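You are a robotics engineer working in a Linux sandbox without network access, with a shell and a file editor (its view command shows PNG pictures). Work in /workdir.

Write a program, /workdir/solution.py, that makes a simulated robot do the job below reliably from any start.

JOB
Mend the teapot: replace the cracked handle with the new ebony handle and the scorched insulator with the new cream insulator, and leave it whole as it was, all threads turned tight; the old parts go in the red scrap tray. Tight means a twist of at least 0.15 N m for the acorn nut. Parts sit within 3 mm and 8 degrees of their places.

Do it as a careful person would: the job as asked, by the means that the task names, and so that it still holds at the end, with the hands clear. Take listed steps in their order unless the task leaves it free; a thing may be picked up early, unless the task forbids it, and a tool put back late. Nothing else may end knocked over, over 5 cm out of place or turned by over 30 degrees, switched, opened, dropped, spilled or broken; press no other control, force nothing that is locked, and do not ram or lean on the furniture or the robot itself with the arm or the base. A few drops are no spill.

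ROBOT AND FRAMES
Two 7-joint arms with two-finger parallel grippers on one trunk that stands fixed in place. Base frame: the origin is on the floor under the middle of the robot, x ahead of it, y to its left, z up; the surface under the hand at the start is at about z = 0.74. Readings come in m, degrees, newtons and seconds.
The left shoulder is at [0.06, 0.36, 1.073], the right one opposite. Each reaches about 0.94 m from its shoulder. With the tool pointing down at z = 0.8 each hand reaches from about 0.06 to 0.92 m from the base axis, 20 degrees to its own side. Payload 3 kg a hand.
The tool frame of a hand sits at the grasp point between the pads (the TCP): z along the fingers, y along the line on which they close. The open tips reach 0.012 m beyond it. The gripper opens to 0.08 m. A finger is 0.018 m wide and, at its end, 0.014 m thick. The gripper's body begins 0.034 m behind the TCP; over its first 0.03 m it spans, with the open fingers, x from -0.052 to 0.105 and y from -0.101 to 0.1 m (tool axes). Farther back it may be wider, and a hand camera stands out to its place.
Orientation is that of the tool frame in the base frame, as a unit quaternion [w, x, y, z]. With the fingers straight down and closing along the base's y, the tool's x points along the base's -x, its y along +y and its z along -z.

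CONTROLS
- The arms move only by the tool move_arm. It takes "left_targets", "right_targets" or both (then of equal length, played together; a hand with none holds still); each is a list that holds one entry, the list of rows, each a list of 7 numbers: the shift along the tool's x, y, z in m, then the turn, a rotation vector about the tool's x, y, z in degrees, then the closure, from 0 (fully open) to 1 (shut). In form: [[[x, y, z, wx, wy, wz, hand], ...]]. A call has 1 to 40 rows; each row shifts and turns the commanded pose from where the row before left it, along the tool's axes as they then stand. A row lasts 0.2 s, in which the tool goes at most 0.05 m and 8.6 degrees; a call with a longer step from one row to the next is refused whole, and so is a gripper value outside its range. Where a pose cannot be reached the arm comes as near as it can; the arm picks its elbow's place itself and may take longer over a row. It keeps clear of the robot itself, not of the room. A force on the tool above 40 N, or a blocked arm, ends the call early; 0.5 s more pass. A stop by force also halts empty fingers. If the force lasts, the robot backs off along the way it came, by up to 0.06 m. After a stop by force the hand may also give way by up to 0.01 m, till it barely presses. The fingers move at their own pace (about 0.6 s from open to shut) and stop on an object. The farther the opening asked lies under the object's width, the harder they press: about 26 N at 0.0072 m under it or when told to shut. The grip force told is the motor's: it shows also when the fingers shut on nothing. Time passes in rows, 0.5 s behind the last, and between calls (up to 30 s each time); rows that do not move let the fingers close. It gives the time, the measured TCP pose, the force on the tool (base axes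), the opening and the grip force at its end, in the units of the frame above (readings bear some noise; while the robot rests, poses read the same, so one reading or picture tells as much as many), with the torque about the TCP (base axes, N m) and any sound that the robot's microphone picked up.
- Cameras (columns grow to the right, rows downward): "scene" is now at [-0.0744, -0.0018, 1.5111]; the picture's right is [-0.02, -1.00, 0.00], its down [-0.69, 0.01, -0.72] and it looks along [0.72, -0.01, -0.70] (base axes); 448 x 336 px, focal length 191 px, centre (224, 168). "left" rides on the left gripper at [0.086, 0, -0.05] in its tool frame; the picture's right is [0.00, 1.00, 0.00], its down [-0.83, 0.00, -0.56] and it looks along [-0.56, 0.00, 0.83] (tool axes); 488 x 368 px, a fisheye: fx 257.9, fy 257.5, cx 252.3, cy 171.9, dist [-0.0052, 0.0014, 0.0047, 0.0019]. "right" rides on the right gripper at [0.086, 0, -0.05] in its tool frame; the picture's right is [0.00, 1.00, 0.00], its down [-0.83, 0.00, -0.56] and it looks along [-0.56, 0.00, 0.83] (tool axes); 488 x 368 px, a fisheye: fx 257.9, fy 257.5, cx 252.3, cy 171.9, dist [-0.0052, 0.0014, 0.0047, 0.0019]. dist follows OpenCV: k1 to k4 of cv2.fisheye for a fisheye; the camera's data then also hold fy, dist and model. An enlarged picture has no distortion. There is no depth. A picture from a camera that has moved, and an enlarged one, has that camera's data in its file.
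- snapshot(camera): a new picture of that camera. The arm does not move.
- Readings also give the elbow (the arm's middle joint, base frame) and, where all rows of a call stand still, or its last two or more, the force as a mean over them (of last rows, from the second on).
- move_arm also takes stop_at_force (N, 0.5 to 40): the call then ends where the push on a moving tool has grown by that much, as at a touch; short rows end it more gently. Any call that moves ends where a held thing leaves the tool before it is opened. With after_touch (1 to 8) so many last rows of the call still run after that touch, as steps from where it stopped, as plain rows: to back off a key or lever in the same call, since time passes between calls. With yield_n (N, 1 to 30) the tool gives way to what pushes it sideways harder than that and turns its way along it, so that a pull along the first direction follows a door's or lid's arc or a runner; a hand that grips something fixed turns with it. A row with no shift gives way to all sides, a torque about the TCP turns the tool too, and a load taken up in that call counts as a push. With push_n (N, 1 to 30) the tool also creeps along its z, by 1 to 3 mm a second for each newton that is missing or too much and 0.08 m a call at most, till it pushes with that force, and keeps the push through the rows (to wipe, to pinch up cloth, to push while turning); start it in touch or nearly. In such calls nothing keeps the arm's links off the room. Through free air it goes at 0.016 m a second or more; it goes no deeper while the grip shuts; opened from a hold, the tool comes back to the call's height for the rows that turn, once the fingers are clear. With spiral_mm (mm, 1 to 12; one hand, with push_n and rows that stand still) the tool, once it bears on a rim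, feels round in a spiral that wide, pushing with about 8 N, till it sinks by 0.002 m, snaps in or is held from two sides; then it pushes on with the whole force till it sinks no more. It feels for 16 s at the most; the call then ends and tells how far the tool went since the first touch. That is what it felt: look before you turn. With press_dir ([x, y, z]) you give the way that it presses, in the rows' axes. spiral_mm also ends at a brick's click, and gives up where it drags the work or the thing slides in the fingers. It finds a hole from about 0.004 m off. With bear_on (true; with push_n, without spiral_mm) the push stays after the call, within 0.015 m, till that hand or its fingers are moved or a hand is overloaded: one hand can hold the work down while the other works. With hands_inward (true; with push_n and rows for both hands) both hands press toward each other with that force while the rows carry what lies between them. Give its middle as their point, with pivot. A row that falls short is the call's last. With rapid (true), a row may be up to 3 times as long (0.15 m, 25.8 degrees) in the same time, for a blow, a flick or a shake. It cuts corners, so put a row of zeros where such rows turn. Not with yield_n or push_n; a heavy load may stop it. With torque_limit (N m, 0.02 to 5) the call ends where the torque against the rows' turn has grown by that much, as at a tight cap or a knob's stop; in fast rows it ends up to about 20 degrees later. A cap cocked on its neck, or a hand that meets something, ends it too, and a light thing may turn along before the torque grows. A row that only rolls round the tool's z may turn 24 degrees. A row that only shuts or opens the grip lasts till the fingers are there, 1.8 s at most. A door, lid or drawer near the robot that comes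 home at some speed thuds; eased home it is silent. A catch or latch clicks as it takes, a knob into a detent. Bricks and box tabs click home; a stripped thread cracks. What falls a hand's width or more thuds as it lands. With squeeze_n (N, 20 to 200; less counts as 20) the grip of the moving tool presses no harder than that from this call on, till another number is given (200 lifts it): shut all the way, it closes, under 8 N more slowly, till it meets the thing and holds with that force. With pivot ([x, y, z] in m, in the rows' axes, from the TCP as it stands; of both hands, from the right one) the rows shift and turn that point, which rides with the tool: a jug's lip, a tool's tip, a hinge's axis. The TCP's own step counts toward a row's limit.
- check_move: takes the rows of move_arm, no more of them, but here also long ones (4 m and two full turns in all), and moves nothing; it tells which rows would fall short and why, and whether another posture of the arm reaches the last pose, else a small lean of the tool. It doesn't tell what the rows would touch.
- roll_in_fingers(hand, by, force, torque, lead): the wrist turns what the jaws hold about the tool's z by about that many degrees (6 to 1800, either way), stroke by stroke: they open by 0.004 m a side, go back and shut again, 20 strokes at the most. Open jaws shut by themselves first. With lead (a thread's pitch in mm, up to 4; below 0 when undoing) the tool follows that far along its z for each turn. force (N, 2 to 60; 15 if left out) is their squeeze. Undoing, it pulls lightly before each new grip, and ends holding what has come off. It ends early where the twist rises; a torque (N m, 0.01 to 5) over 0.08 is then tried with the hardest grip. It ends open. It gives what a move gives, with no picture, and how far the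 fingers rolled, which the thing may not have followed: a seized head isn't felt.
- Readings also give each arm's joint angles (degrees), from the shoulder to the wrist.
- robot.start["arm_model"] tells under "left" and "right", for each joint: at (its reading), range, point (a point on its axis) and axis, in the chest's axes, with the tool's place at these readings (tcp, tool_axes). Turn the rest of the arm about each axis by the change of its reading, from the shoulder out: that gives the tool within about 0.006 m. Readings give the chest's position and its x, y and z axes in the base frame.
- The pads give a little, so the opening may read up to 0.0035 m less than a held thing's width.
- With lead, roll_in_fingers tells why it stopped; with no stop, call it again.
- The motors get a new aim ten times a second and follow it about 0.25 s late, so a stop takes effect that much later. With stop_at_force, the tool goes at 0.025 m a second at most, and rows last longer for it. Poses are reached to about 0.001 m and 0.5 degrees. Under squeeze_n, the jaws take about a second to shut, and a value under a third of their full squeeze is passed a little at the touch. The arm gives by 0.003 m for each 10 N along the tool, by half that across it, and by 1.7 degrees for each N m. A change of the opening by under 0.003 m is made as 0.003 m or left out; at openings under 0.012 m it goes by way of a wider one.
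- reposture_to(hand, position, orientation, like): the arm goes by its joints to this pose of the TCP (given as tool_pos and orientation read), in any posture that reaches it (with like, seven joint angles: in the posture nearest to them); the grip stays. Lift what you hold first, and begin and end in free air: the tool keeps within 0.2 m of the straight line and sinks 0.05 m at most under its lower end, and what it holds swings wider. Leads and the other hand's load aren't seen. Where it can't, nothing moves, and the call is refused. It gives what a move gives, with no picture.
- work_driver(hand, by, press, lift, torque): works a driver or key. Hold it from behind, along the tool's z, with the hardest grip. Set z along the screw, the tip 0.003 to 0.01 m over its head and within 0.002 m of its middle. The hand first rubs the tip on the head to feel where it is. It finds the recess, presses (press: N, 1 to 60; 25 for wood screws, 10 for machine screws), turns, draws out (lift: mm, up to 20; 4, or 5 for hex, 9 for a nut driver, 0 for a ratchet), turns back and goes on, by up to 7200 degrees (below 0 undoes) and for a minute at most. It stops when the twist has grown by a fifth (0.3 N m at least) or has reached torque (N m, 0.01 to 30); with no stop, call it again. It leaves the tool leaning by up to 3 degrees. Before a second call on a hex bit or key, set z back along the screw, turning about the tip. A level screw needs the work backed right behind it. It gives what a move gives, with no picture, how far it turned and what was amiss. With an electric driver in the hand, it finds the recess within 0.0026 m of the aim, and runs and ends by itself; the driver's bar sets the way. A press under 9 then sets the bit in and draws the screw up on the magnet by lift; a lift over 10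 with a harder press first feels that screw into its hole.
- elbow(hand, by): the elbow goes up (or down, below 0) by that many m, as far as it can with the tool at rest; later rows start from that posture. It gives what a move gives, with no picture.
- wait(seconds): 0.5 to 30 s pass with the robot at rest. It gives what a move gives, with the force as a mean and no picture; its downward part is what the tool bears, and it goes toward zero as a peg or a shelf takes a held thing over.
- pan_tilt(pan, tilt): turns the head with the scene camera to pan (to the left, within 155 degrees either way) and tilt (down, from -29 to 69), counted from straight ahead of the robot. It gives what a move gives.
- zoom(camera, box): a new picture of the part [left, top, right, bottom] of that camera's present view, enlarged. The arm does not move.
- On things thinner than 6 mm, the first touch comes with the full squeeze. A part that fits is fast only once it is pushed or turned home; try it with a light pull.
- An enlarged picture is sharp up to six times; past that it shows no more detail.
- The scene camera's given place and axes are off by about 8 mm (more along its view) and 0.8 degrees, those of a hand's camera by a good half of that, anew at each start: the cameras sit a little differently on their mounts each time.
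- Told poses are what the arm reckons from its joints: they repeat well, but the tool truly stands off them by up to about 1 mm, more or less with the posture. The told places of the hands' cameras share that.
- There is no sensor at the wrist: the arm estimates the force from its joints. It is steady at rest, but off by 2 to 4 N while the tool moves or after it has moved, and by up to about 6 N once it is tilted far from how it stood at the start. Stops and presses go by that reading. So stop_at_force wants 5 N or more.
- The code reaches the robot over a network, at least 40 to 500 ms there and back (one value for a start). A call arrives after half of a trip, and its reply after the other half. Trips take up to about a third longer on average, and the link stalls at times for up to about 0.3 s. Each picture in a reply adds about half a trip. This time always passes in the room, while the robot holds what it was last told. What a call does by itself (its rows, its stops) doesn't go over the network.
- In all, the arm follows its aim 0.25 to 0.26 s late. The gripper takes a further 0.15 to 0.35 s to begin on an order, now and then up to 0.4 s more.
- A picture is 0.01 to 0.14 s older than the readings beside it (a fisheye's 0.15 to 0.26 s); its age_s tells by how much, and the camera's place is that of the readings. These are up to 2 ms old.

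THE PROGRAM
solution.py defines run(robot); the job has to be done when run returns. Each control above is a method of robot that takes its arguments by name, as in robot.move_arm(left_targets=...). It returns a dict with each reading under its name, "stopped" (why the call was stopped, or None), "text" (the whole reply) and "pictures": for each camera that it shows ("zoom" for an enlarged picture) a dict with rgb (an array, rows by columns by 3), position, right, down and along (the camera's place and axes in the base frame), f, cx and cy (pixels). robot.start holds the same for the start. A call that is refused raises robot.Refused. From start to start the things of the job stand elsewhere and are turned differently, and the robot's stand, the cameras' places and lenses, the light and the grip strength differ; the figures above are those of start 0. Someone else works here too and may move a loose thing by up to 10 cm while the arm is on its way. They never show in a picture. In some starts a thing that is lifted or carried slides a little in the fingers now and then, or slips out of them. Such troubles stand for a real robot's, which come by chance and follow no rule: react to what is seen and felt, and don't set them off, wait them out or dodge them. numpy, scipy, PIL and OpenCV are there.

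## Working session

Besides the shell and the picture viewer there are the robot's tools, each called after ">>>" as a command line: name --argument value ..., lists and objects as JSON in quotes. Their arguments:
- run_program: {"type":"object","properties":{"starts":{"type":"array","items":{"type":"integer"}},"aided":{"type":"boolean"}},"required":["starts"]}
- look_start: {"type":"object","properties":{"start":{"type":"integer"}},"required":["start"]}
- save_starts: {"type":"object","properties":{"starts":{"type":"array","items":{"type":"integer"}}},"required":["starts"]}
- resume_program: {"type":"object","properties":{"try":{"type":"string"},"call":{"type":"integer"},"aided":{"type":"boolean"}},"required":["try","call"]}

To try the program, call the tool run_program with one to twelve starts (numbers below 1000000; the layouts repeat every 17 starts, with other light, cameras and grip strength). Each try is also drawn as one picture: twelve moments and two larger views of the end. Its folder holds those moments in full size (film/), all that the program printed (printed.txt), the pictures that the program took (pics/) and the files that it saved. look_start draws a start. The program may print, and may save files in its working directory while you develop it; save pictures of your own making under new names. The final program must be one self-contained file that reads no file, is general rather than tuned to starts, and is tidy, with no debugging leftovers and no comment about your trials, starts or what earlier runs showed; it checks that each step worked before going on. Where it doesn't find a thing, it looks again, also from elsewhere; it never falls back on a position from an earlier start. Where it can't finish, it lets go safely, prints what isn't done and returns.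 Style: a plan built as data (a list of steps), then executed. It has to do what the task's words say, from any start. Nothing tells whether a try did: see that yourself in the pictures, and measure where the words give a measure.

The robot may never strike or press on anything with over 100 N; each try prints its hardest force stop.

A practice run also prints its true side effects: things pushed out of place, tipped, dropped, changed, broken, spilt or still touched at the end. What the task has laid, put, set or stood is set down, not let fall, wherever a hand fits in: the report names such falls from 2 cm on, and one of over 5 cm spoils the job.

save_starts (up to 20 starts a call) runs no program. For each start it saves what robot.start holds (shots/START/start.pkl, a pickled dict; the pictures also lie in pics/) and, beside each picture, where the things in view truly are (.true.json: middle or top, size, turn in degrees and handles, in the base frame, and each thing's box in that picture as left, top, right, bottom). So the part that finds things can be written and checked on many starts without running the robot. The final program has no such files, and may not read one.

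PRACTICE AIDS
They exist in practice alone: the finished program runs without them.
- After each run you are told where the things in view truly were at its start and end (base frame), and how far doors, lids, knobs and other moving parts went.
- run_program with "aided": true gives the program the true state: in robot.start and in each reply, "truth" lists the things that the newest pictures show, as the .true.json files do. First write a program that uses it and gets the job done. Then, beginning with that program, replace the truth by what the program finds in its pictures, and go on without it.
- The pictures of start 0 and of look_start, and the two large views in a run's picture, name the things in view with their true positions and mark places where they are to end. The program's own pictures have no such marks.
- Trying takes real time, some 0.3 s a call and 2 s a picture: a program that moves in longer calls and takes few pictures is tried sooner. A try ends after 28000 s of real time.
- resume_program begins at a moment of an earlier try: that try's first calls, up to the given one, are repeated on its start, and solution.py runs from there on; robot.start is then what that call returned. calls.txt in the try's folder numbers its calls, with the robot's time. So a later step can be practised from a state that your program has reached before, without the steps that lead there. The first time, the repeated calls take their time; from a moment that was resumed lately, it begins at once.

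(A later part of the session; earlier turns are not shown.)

```bash
cd /workdir; wc -l src/*.py; ls runs | tail -20
```

```text
   86 src/00_head.py
  130 src/10_shapes.py
  297 src/20_vision.py
  169 src/30_arm.py
  292 src/40_bench.py
  201 src/45_handling.py
  232 src/48_job.py
   49 src/50_plan.py
 1456 total
020_start8
022_start21
023_start12
023_start19
023_start21
023_start32
023_start33
023_start7
024_start18
024_start19
024_start27
025_start27
026_start13
026_start19
026_start21
026_start32
026_start9
027_start3
027_start6
027_start9
```

```bash
cd /workdir; cat src/00_head.py src/10_shapes.py src/20_vision.py
```

```text
"""Mend the teapot: take off nuts, cracked handle and scorched insulator, fit the new parts, tighten."""
from contextlib import contextmanager, suppress
from copy import copy
from dataclasses import dataclass, field

import cv2
import numpy as np
from scipy.spatial import ConvexHull
from scipy.spatial.transform import Rotation

ORIGIN, UP = np.zeros(3), np.array([0.0, 0.0, 1.0])
BENCH = 0.74


class Trouble(Exception):
    """A step did not work; it may be tried again."""


def heading(degrees):
    return np.array([np.cos(np.radians(degrees)), np.sin(np.radians(degrees)), 0.0])


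def bearing(vector):
    return float(np.degrees(np.arctan2(vector[1], vector[0])))


def wrap(degrees, period=360.0):
    return (degrees + period / 2) % period - period / 2


def flat(vector):
    """Length of a vector seen from above."""
    return float(np.hypot(vector[0], vector[1]))


def unit(vectors, floor=1e-9):
    """The vectors made one long; those shorter than `floor` stay short."""
    return vectors / np.hypot(np.linalg.norm(vectors, axis=-1, keepdims=True), floor)


def at_height(point, z):
    return np.array([point[0], point[1], z])


def turn(rotvec):
    return cv2.Rodrigues(np.asarray(rotvec, float))[0]


@dataclass
class Pose:
    p: np.ndarray
    R: np.ndarray = field(default_factory=lambda: np.eye(3))

    @staticmethod
    def upright(p, yaw=0.0):
        return Pose(np.array(p, float), turn(np.radians(yaw) * UP))

    @staticmethod
    def tool(p, yaw, lean=0.0):
        """Fingers down, the camera looking toward `yaw`, the fingers leaning that way by `lean`."""
        return Pose(np.array(p, float), turn(np.radians(yaw) * UP) @ turn([0, np.radians(180 - lean), 0]))

    def __call__(self, points):
        return np.asarray(points, float) @ self.R.T + self.p

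    def __matmul__(self, other):
        return Pose(self(other.p), self.R @ other.R)

    def inverse(self):
        return Pose(-self.p @ self.R, self.R.T)

    def nudged(self, step):
        """Shifted by step[:3] and turned by step[3:], along its own axes."""
        return self @ Pose(step[:3], turn(step[3:]))

    def raised(self, height):
        return Pose(self.p + height * UP, self.R)

    def at_least(self, z):
        return self.raised(max(0.0, z - self.p[2]))

    @property
    def yaw(self):
        return bearing(self.R[:, 0])


# ---------------------------------------------------------------- what the things look like

class Piece:
    """A convex part of a thing; `tone` tells whether it is darker (-1) or lighter (1) than what is behind it."""

    def __init__(self, millimetres, tone=0, trust=1.0):
        hull = ConvexHull(np.asarray(millimetres, float) / 1000)
        self.points = hull.points[hull.vertices]
        self.faces = np.unique(hull.equations.round(6), axis=0)
        self.tone, self.trust = tone, trust

    def moved(self, pose):
        twin = copy(self)
        normals = self.faces[:, :3] @ pose.R.T
        twin.points, twin.faces = pose(self.points), np.c_[normals, self.faces[:, 3] - normals @ pose.p]
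        return twin

    def hides(self, points, eye, margin):
        """Which of the points cannot be seen from `eye`, the piece being thicker by `margin`."""
        middle = self.points.mean(0)
        rays = (points - eye) / np.linalg.norm(points - eye, axis=1)[:, None]
        size = np.linalg.norm(self.points - middle, axis=1).max()
        near = np.linalg.norm(np.cross(rays, middle - eye), axis=1) < size + 0.002
        here = points[near] @ self.faces[:, :3].T + self.faces[:, 3] - margin
        there = self.faces[:, :3] @ eye + self.faces[:, 3] - margin
        crossing = here / (here - there + 1e-12)
        enter = np.where(there < here, crossing, 0).max(1, initial=0)
        near[near] = enter < np.where(there >= here, crossing, 1).min(1, initial=1)
        return near


def turned(profile, sides=48):
    """Points of a body of revolution from (radius, height) pairs."""
    return np.array([radius * heading(360 * k / sides) + z * UP for radius, z in profile for k in range(sides)])


def rounded(corners, radius, sides=16):
    """Points of balls set at the corners."""
    ball = turned([radius * heading(a)[:2] for a in np.linspace(-90, 90, sides // 2 + 1)], sides)
    return (np.array(corners, float)[:, None] + ball).reshape(-1, 3)


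def block(xs, ys, zs):
    return np.array([(x, y, z) for x in xs for y in ys for z in zs], float)


def pipe(knots, trust):
    """A bent rod through (x, z, radius) knots."""
    balls = [rounded([(x, 0, z)], radius) for x, z, radius in knots]
    return [Piece(np.vstack(pair), trust=trust) for pair in zip(balls, balls[1:])]


def border(x, y, z, count=5):
    steps = np.linspace(-1, 1, count)
    return np.vstack([block(x * steps, (-y, y), [z]), block((-x, x), y * steps, [z])])


def placed(shape, pose):
    return [piece.moved(pose) for piece in shape]


def columns(points):
    """The points, given in millimetres, and those below them down to the bench."""
    return np.vstack([points * [1, 1, share] for share in np.linspace(0.1, 1, 10)]) / 1000


@dataclass
class Kind:
    """Sizes are counted from the middle of the underside; a probe is a colour and level points that show it.

    It looks the same again after a turn of `period` degrees (0: it is round), and may fall over by `tilts`.
    """
    shape: list
    probes: list
    period: float
    width: float = 0.022
    grip_height: float = 0.0145
    tilts: tuple = ()

    def lying(self, tilt):
        """Its pose when it has rolled over by `tilt` on the spot where it stood."""
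        points, roll = self.shape[0].points, turn([np.radians(tilt), 0, 0])
        return Pose(-at_height(roll[:, 2] * points[:, 2].max() / 2, (points @ roll[2]).min()), roll)


def handle_kind(colour):
    bar = Piece(rounded(block((-63, 63), (-7.8, 7.8), (3.2, 12.8)), 3), -1)
    holes = [Piece(turned([(3.4, 15.9), (3.4, 16)], 24) + [x, 0, 0], -1) for x in (-44, 44)]
    return Kind([bar, *holes], [(colour, border(56, 4, 12)), ("ground", border(82, 26, 8))], 180, tilts=(ON_SIDE,))


def ring_kind(colour):
    shape = [Piece(turned([(9.6, 0), (10.4, 0.7), (10.4, 10.3), (9.6, 11)])), Piece(turned([(3.4, 10.9), (3.4, 11)], 24), -1)]
    return Kind(shape, [(colour, turned([(6.5, 11)], 12)), ("ground", turned([(21, 5)], 16))], 0, 0.020, 0.014, (ON_SIDE,))


STUD, STUD_TOP = 0.044, 0.164
RING_SEAT, HANDLE_SEAT, NUT_SEAT = 0.128, 0.139, 0.155
TRAY_FLOOR = 0.004
ON_SHOULDER, ON_SIDE, ON_DOME = 48, 90, 139

NUT = Kind([Piece(turned([(8.5, 0), (11.75, 4), (12.2, 9), (12.1, 14), (10.7, 17.5), (7.2, 20.7), (1, 22)]), trust=0.5)],
           [("silver", turned([(2, 18), (6, 18)], 8)), ("ground", turned([(25, 11)], 16))], 0, 0.024)
NUT_FOOT = [Piece(turned([(8.7, 0), (8.7, 0.1)])), Piece(turned([(3, -0.1), (3, 0)], 24))]
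TRAY = Kind([Piece(np.vstack([turned([(6, 0), (10, 24)], 16) + c for c in block((-85, 85), (-50, 50), [0])]))],
            [("red", border(82, 46, 14)), ("not red", border(106, 74, 14))], 180)
LEAFLET = Kind([Piece(np.vstack([block((0, 193), (-210, 210), [0]), block([135], (-210, 210), [265])]))],
               [("cream", block((12, 24), np.linspace(-195, 195, 9), [10])),
                ("bench", np.vstack([block([-20], np.linspace(-200, 200, 9), [0]), block((0, 10, 20), (-235, 235), [0])]))], 360)
POST = (pipe([(51, 68, 4.3), (55.5, 82, 4.3), (52, 97, 4.2), (44.5, 113, 4)], 0.3)
        + [Piece(turned([(4.5, 118), (8, 123), (9, 128)]) + [44, 0, 0], trust=0.5),
           Piece(turned([(2.9, 128), (2.9, 163.3), (2.3, 164)], 24) + [44, 0, 0])])
BELLY = [(51, 0), (63, 12), (68.3, 34), (68.3, 36), (65, 52), (59, 63), (46, 74), (34, 80)]
POT = Kind([Piece(turned(BELLY, 64), trust=0.4), Piece(turned([(3.5, 93), (7.4, 98), (7.4, 101), (5, 105.5), (1, 107)]), -1),
            *pipe([(87, 46, 7), (101, 70, 5.3), (111, 77, 4.8)], 0.3), *POST, *placed(POST, Pose.upright(ORIGIN, 180))],
           [("silver", turned([(25, 62), (45, 62)], 12)), ("bench", turned([(84, 40)], 24)),
            ("silver", block((98, 104, 110), [0], [72]))], 360)
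FINGER = [Piece(block((-10, 10), (-1, 15), (-12, 13))),
          Piece(np.vstack([block((-11, 11), (7, 18), [-8]), block((-12, 12), (13, 40), [-40])]))]

POT_BULK = columns(np.vstack([turned([(68, 45), (55, 68), (34, 85)], 24), block(np.linspace(-66, 66, 9), (-12, 12), [178]),
                              block((80, 95, 110, 120), (-6, 6), [82])]))
TRAY_BULK = np.vstack([border(95, 60, z, 25) for z in (12, 24)]) / 1000
LEAFLET_BULK = np.vstack([block([z / 2], np.linspace(-210, 210, 29), [z]) for z in range(10, 270, 17)]) / 1000
HAND_BOXES = np.array([[(-10, -38, -34), (10, 38, 12)], [(-22, -103, -110), (22, 103, -34)],
                       [(-52, -50, -110), (0, 50, -44)], [(0, -18, -110), (116, 18, -42)],
                       [(-55, -103, -280), (85, 103, -110)]]) / 1000
WRIST_JOINTS, WRIST_RADIUS = block([88], (0, -75), [-207]) / 1000, 0.042


# ---------------------------------------------------------------- pictures

def camera_pose(picture):
    axes = np.array([picture["right"], picture["down"], picture["along"]], float).T
    return Pose(np.array(picture["position"], float), Rotation.from_matrix(axes).as_matrix())


def sample(image, pixels):
    pixels = np.clip(pixels, -1e4, 1e4).astype(np.float32)
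    return cv2.remap(image, pixels[..., 0], pixels[..., 1], cv2.INTER_LINEAR, borderMode=cv2.BORDER_REPLICATE)


def ramp(value, none, full):
    return np.clip((value - none) / (full - none), 0, 1)


COLOURS = {
    "bench": lambda light, red: ramp(red, 0.14, 0.08),
    "silver": lambda light, red: ramp(red, 0.05, 0.11) * ramp(red, 0.45, 0.35) * ramp(light, -0.8, -0.4),
    "cream": lambda light, red: ramp(red, -0.04, 0.0) * ramp(red, 0.36, 0.28) * ramp(light, 0.15, 0.35),
    "dark": lambda light, red: ramp(red, 0.06, 0.12) * ramp(red, 0.6, 0.5) * ramp(light, 0.25, -0.1),
    "black": lambda light, red: ramp(red, 0.06, 0.12) * ramp(red, 0.28, 0.24) * ramp(light, 0.35, 0.05),
    "brown": lambda light, red: ramp(red, 0.22, 0.26) * ramp(red, 0.5, 0.4) * ramp(light, 0.45, 0.2),
    "burnt": lambda light, red: ramp(red, 0.34, 0.42) * ramp(red, 0.7, 0.6),
    "red": lambda light, red: ramp(red, 0.5, 0.7),
    "ground": lambda light, red: ramp(red, 0.14, 0.08) + ramp(red, 0.58, 0.68),
    "not ground": lambda light, red: ramp(red, 0.05, 0.11) * ramp(red, 0.68, 0.58),
    "not red": lambda light, red: ramp(red, 0.7, 0.5),
}


@dataclass
class Mount:
    """Where a camera truly sits, seen from where it is said to sit."""
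    error: Pose = field(default_factory=lambda: Pose(ORIGIN))
    doubt: float = 0.012


class View:
    """An undistorted picture as brightness and redness, both counted from those of the green bench."""

    def __init__(self, picture, mount, told=None, blockers=()):
        self.told, self.mount, self.blockers = told or camera_pose(picture), mount, list(blockers)
        self.f, self.centre = picture["f"], np.array([picture["cx"], picture["cy"]]) - 0.5
        rgb = cv2.GaussianBlur(np.asarray(picture["rgb"], np.float32), (0, 0), 0.8) + 8
        self.size = np.array(rgb.shape[1::-1])
        light, red = np.log(rgb.mean(2)), np.log(rgb[..., 0] / rgb[..., 1])
        bench = red < np.percentile(red[::4, ::4], 15) + 0.05
        self.light, self.red = light - np.median(light[bench]), red - np.median(red[bench])
        self.shades = np.dstack([2 * np.exp(self.light / 2), 2 * np.minimum(self.red, 0.6)]).astype(np.float32)

    @property
    def camera(self):
        return self.told @ self.mount.error

    def pixels(self, points):
        seen = self.camera.inverse()(points)
        return seen[..., :2] / np.maximum(seen[..., 2:], 1e-3) * self.f + self.centre

    def holds(self, pixels, margin=0):
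        return ((pixels >= margin) & (pixels <= self.size - 1 - margin)).all(-1)

    def showing(self, colour, points, without=()):
        """How well, from 0 to 1, each point shows that colour; 0 where one of the pieces `without` is in the way."""
        image = COLOURS[colour](self.light, self.red).astype(np.float32)
        for piece in [*self.blockers, *without]:
            if self.camera.inverse()(piece.points)[:, 2].max() > 0.01:
                cv2.fillConvexPoly(image, cv2.convexHull(self.pixels(piece.points).round().astype(np.int32)), 0)
        pixels = self.pixels(points)
        return sample(image, pixels) * self.holds(pixels)

    def shows(self, kind, pose):
        """Whether the colour of such a thing is seen at that pose."""
        colour, points = kind.probes[0]
        return self.showing(colour, pose(points / 1000)[None]).mean() > 0.4


class Outline:
    """The visible outline of a shape in a view, and how strong the picture's edges are across it."""

    def __init__(self, view, shape, pose, reach):
        traced = [self.trace(view, piece, pose) for piece in shape]
        owner = np.concatenate([np.full(len(points), k) for k, (points, _) in enumerate(traced)])
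        points, normals = (np.concatenate(column) for column in zip(*traced))
        eye = view.camera.p
        seen = view.holds(view.pixels(pose(points)), 3)
        for k, piece in enumerate(shape):
            seen &= (piece.trust > 0) & (owner == k) | (owner != k) & ~piece.hides(points, pose.inverse()(eye), -0.0002)
        for piece in view.blockers:
            seen &= ~piece.hides(pose(points), eye, 0.0005)
        self.view, self.points, self.normals, self.owner = view, points[seen], normals[seen], owner[seen]
        self.trust = np.array([piece.trust for piece in shape])[self.owner]
        self.pixels, self.reach = view.pixels(pose(self.points)), int(reach)
        if len(self.points) < 8:
            raise Trouble("the thing is out of sight")
        across = self.pixels[:, None] + np.arange(-self.reach - 1, self.reach + 2)[:, None] * self.normals[:, None]
        along = self.normals[:, None, ::-1] * [1, -1]
        profile = sum(sample(view.shades, across + k * along) for k in (-1, 0, 1)) / 3
        step = profile[:, 2:] - profile[:, :-2]
        tone = np.array([piece.tone for piece in shape])[self.owner]
        step[..., 0] *= np.where(step[..., 0] * tone[:, None] > 0, 0.2, 1)
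        self.strength = np.linalg.norm(step, axis=2)

    @staticmethod
    def trace(view, piece, pose):
        pixels = view.pixels(pose(piece.points))
        ring = cv2.convexHull(pixels.astype(np.float32), returnPoints=False).ravel()
        ring = np.append(ring, ring[0])
        sides = np.diff(pixels[ring], axis=0)
        lengths = np.linalg.norm(sides, axis=1) + 1e-9
        run = np.append(0, np.cumsum(lengths))
        stops = np.linspace(0, run[-1], int(np.clip(run[-1] / 3, 12, 300)), endpoint=False)
        points = np.array([np.interp(stops, run, column) for column in piece.points[ring].T]).T
        return points, (sides[:, ::-1] * [1, -1] / lengths[:, None])[np.searchsorted(run, stops, "right") - 1]

    def slopes(self, pose):
        """How far the outline moves outward, in pixels, as the thing and the camera are nudged."""
        relative = self.view.camera.inverse() @ pose
        seen = relative(self.points)
        pull = np.c_[self.normals, -(self.normals * seen[:, :2]).sum(1) / seen[:, 2]] * self.view.f / seen[:, 2:]
        own = pull @ relative.R
        return np.hstack([own, np.cross(self.points, own), -pull, np.cross(pull, seen)])

    def ridges(self):
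        """The edges across the outline, each with a clearness from 0 to 1."""
        crest = self.strength >= cv2.dilate(self.strength, np.ones((1, 5), np.uint8))
        crest[:, [0, -1]] = False
        return crest * self.strength ** 2 / (self.strength ** 2 + 0.15 ** 2)

    def nearest_edges(self):
        """For each point, how far outward its edge lies, and how clear that is."""
        ridges, rows = self.ridges(), np.arange(len(self.points))
        best = np.clip((ridges * np.hanning(2 * self.reach + 1)).argmax(1), 1, 2 * self.reach - 1)
        before, top, after = (self.strength[rows, best + k] for k in (-1, 0, 1))
        between = np.clip((after - before) / np.maximum(4 * top - 2 * before - 2 * after, 1e-6), -0.5, 0.5)
        return best - self.reach + between, ridges[rows, best]


def snap(views, shape, pose, spread):
    """The pose, among many within `spread` of the given one, whose outline lies on the most edges."""
    spread = np.array(spread, float)
    draws = np.random.default_rng(0).uniform(-1, 1, (1500, 6)) * (np.arange(1500) > 0)[:, None]
    for _ in range(3):
        scores = 0
        for view in views:
            reach = np.abs(Outline(view, shape, pose, 1).slopes(pose)[:, :6] * spread).sum(1)
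            outline = Outline(view, shape, pose, min(reach.max(), 80) + 3)
            width, ridges = max(1.0, reach.mean() / 10), outline.ridges()
            spans = np.arange(-int(2 * width), int(2 * width) + 1)
            near = np.max([np.roll(ridges, k, 1) * np.exp(-0.5 * (k / width) ** 2) for k in spans], axis=0)
            shifts = np.rint(outline.slopes(pose)[:, :6] @ (draws * spread).T).astype(int) + outline.reach
            scores = scores + np.take_along_axis(near, np.clip(shifts, 0, 2 * outline.reach), 1).sum(0)
        pose, spread = pose.nudged(draws[scores.argmax()] * spread), spread / 3
        if width == 1.0:
            break
    return pose


def refine(views, shape, pose, spread, mount_spread=np.zeros(6), seeds=None):
    """Fits the outline to the edges of all views; gives the pose and the share of the outline that is borne out."""
    spread, total, mount = np.r_[spread, mount_spread], np.zeros(12), views[0].mount
    for reach in (6, 4, 3):
        outlines = [Outline(view, shape, seed, reach) for view, seed in zip(views, seeds or [pose] * len(views))]
        offsets, clear = (np.concatenate(column) for column in zip(*(o.nearest_edges() for o in outlines)))
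        trust = np.concatenate([o.trust for o in outlines])
        for slack in (50, 5, 2, 1) if seeds else (reach / 2, 1, 1):
            moved = [((o.view.pixels(pose(o.points)) - o.pixels) * o.normals).sum(1) for o in outlines]
            misses = offsets - np.concatenate(moved)
            weights = trust ** 2 * clear / (1 + (misses / slack) ** 2)
            slopes = np.vstack([o.slopes(pose) for o in outlines]) * spread
            step = np.linalg.solve(slopes.T * weights @ slopes + 9 * np.eye(12), slopes.T * weights @ misses - 9 * total)
            total += step
            pose, mount.error = pose.nudged((step * spread)[:6]), mount.error.nudged((step * spread)[6:])
        seeds = None
    return pose, float(np.average((clear > 0.3) & (np.abs(misses) < 1.5), weights=trust))


def settle(views, shape, pose, spread):
    """Finds a thing that is within `spread` of the given pose."""
    return refine(views, shape, snap(views, shape, pose, spread), spread)


CELL = 0.0025


def patch(middle, half_x, half_y):
    """A grid of points on the bench; x grows with the column and y with the row."""
    xs, ys = np.meshgrid(np.arange(-half_x, half_x, CELL), np.arange(-half_y, half_y, CELL))
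    return np.dstack([xs, ys, 0 * xs]) + at_height(middle, BENCH)


def guesses(views, kind, grid, without):
    """Upright poses on the grid that show the colours of the probes, with how well they do, the best first."""
    charts = [np.max([view.showing(colour, grid + points[0, 2] / 1000 * UP, without) for view in views], axis=0)
              for colour, points in kind.probes]
    half = int(max(np.linalg.norm(points[:, :2], axis=1).max() for _, points in kind.probes) / 1000 / CELL) + 1
    peaks = []
    for yaw in np.arange(0, max(kind.period, 1), 6):
        score = 1.0
        for chart, (_, points) in zip(charts, kind.probes):
            cells = np.rint(Pose.upright((0, 0, 0), yaw)(points) / 1000 / CELL).astype(int) + half
            stencil = np.zeros((2 * half + 1, 2 * half + 1), np.float32)
            np.add.at(stencil, (cells[:, 1], cells[:, 0]), 1 / len(cells))
            score = score * cv2.filter2D(chart, -1, stencil, borderType=cv2.BORDER_CONSTANT)
        score = np.maximum(cv2.GaussianBlur(score, (0, 0), 0.4 + half / 40), 0) ** (2 / len(charts))
        for _ in range(3):
            _, top, _, cell = cv2.minMaxLoc(score)
            peaks.append((top, Pose.upright(grid[cell[::-1]], yaw)))
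            cv2.circle(score, cell, half, 0, -1)
    kept = []
    for top, pose in sorted(peaks, key=lambda peak: -peak[0]):
        if top > 0.4 and all(flat(pose.p - other.p) > 0.015 or abs(wrap(pose.yaw - other.yaw)) > 15 for _, other in kept):
            kept.append((top, pose))
    return kept[:6]


def gleam(views, guess, without):
    """Where near the guess a spot of a nut's size stands out from the ground, and how cleanly (0 to 1)."""
    spots = guess.p + block(np.arange(-10, 10.1, 0.5), np.arange(-10, 10.1, 0.5), [13]) / 1000
    rings = [spots[:, None] + turned(block(radii, [0], [0])[:, :2], 24) / 1000 for radii in ((5, 8, 9.5), (14, 16))]
    core, halo = (np.mean([view.showing("not ground", ring, without) for view in views], axis=(0, 2)) for ring in rings)
    score = core * (1 - halo)
    return Pose(at_height(spots[score >= 0.93 * score.max()].mean(0), guess.p[2])), score.max()


def best_lie(views, kind, guess, tilts):
    """Pose, share and tilt of the way of lying near the guess whose outline fits best."""
    fits = []
    for tilt in (0, *tilts):
        shape, any_way = placed(kind.shape, kind.lying(tilt)), tilt and not kind.period
        spread = [0.007, 0.007, views[0].mount.doubt, 0, 0, 0.2 if any_way else 0.1 * bool(kind.period)]
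        for yaw in range(0, 180, 20) if any_way else [0]:
            fits.append((*settle(views, shape, guess @ Pose.upright(ORIGIN, yaw), spread), tilt))
    return max(fits, key=lambda fit: fit[1])


def spot(views, kind, grid, without=(), fallen=False):
    """Where on the grid a thing of that kind is, going by colours and outline; None if it is not seen."""
    best, merit = None, 0.0
    for score, guess in guesses(views, kind, grid, without):
        view = min(views, key=lambda v: np.abs(v.pixels(guess.p) / v.size - 0.5).max())
        least = 0.65 if kind is NUT else max(0.35, 0.25 / score) if fallen else max(0.55, 0.42 / score)
        with suppress(Trouble):
            pose, share, *_ = gleam([view], guess, without) if kind is NUT else best_lie([view], kind, guess, kind.tilts * fallen)
            if share > least and score ** 2 * share > merit:
                best, merit = pose, score ** 2 * share
    return best


BALL = unit(np.random.default_rng(0).normal(size=(9000, 3)))


def fluting(view, poses):
    """For each of some poses of a nut on one spot, how well (-1 to 1) the streaks on it run along its flutes."""
    middle = np.mean([pose(0.01 * UP) for pose in poses], axis=0)
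    sight, light = view.camera.p - middle, view.shades[..., 0]
    normals = BALL[BALL @ unit(unit(sight) + UP) > 0.7]
    points = middle + NUT.width / 2 * normals
    pixels, fine = view.pixels(points), light - cv2.GaussianBlur(light, (0, 0), 0.001 * view.f / np.linalg.norm(sight))
    slopes = unit(sample(np.dstack(np.gradient(fine)[::-1]), pixels[None])[0], 0.02)

    def change(ways):
        return np.sum((slopes * unit(view.pixels(points + 1e-4 * ways) - pixels)).sum(1) ** 2)

    rounds = [np.cross(pose.R[:, 2], normals) for pose in poses]
    across, along = np.array([(change(ways), change(np.cross(normals, ways))) for ways in rounds]).T
    return (across - along) / (across + along)


def nut_lie(views, guess):
    """Pose and tilt of a nut. It mirrors the bench, so its foot and its flutes tell more than its outline."""
    poses = [Pose.upright(guess.p, yaw) for yaw in range(0, 360, 5)]
    streaks = np.mean([fluting(view, [each @ NUT.lying(60) for each in poses]) for view in views], axis=0)
    along = poses[streaks.argmax()]
    if streaks.max() > 0.28:
        tilt, seeds, otherwise = ON_SIDE, (along, along @ Pose.upright(ORIGIN, 180)), (along, ON_SHOULDER)
    else:
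        tilt, seeds, otherwise = ON_DOME, poses[::6], (guess, 0)
    fits = [settle(views, placed(NUT_FOOT, NUT.lying(tilt)), seed, [0.003, 0.004, 0.002, 0, 0, 0.26]) for seed in seeds]
    pose, share = max(fits, key=lambda fit: fit[1])
    return (pose, tilt) if share > 0.42 else otherwise


def lie_of(views, kind, guess, others):
    """Pose and tilt of a fallen thing; no pose if the views that are open to the spot do not bear it out."""
    middle = guess([[0, 0, 0.01]])
    views = [view for view in views if view.holds(view.pixels(middle), 20)[0]
             and not any(piece.hides(middle, view.camera.p, 0.005)[0] for piece in [*others, *view.blockers])]
    if not views:
        return None, 0
    if kind is NUT:
        pose, share = gleam(views, guess, others)
        return nut_lie(views, pose) if share > 0.7 else (None, 0)
    pose, share, tilt = best_lie(views, kind, guess, kind.tilts)
    return (pose, tilt) if share > 0.45 and np.mean([view.shows(kind, pose) for view in views]) > 0.6 else (None, 0)
```

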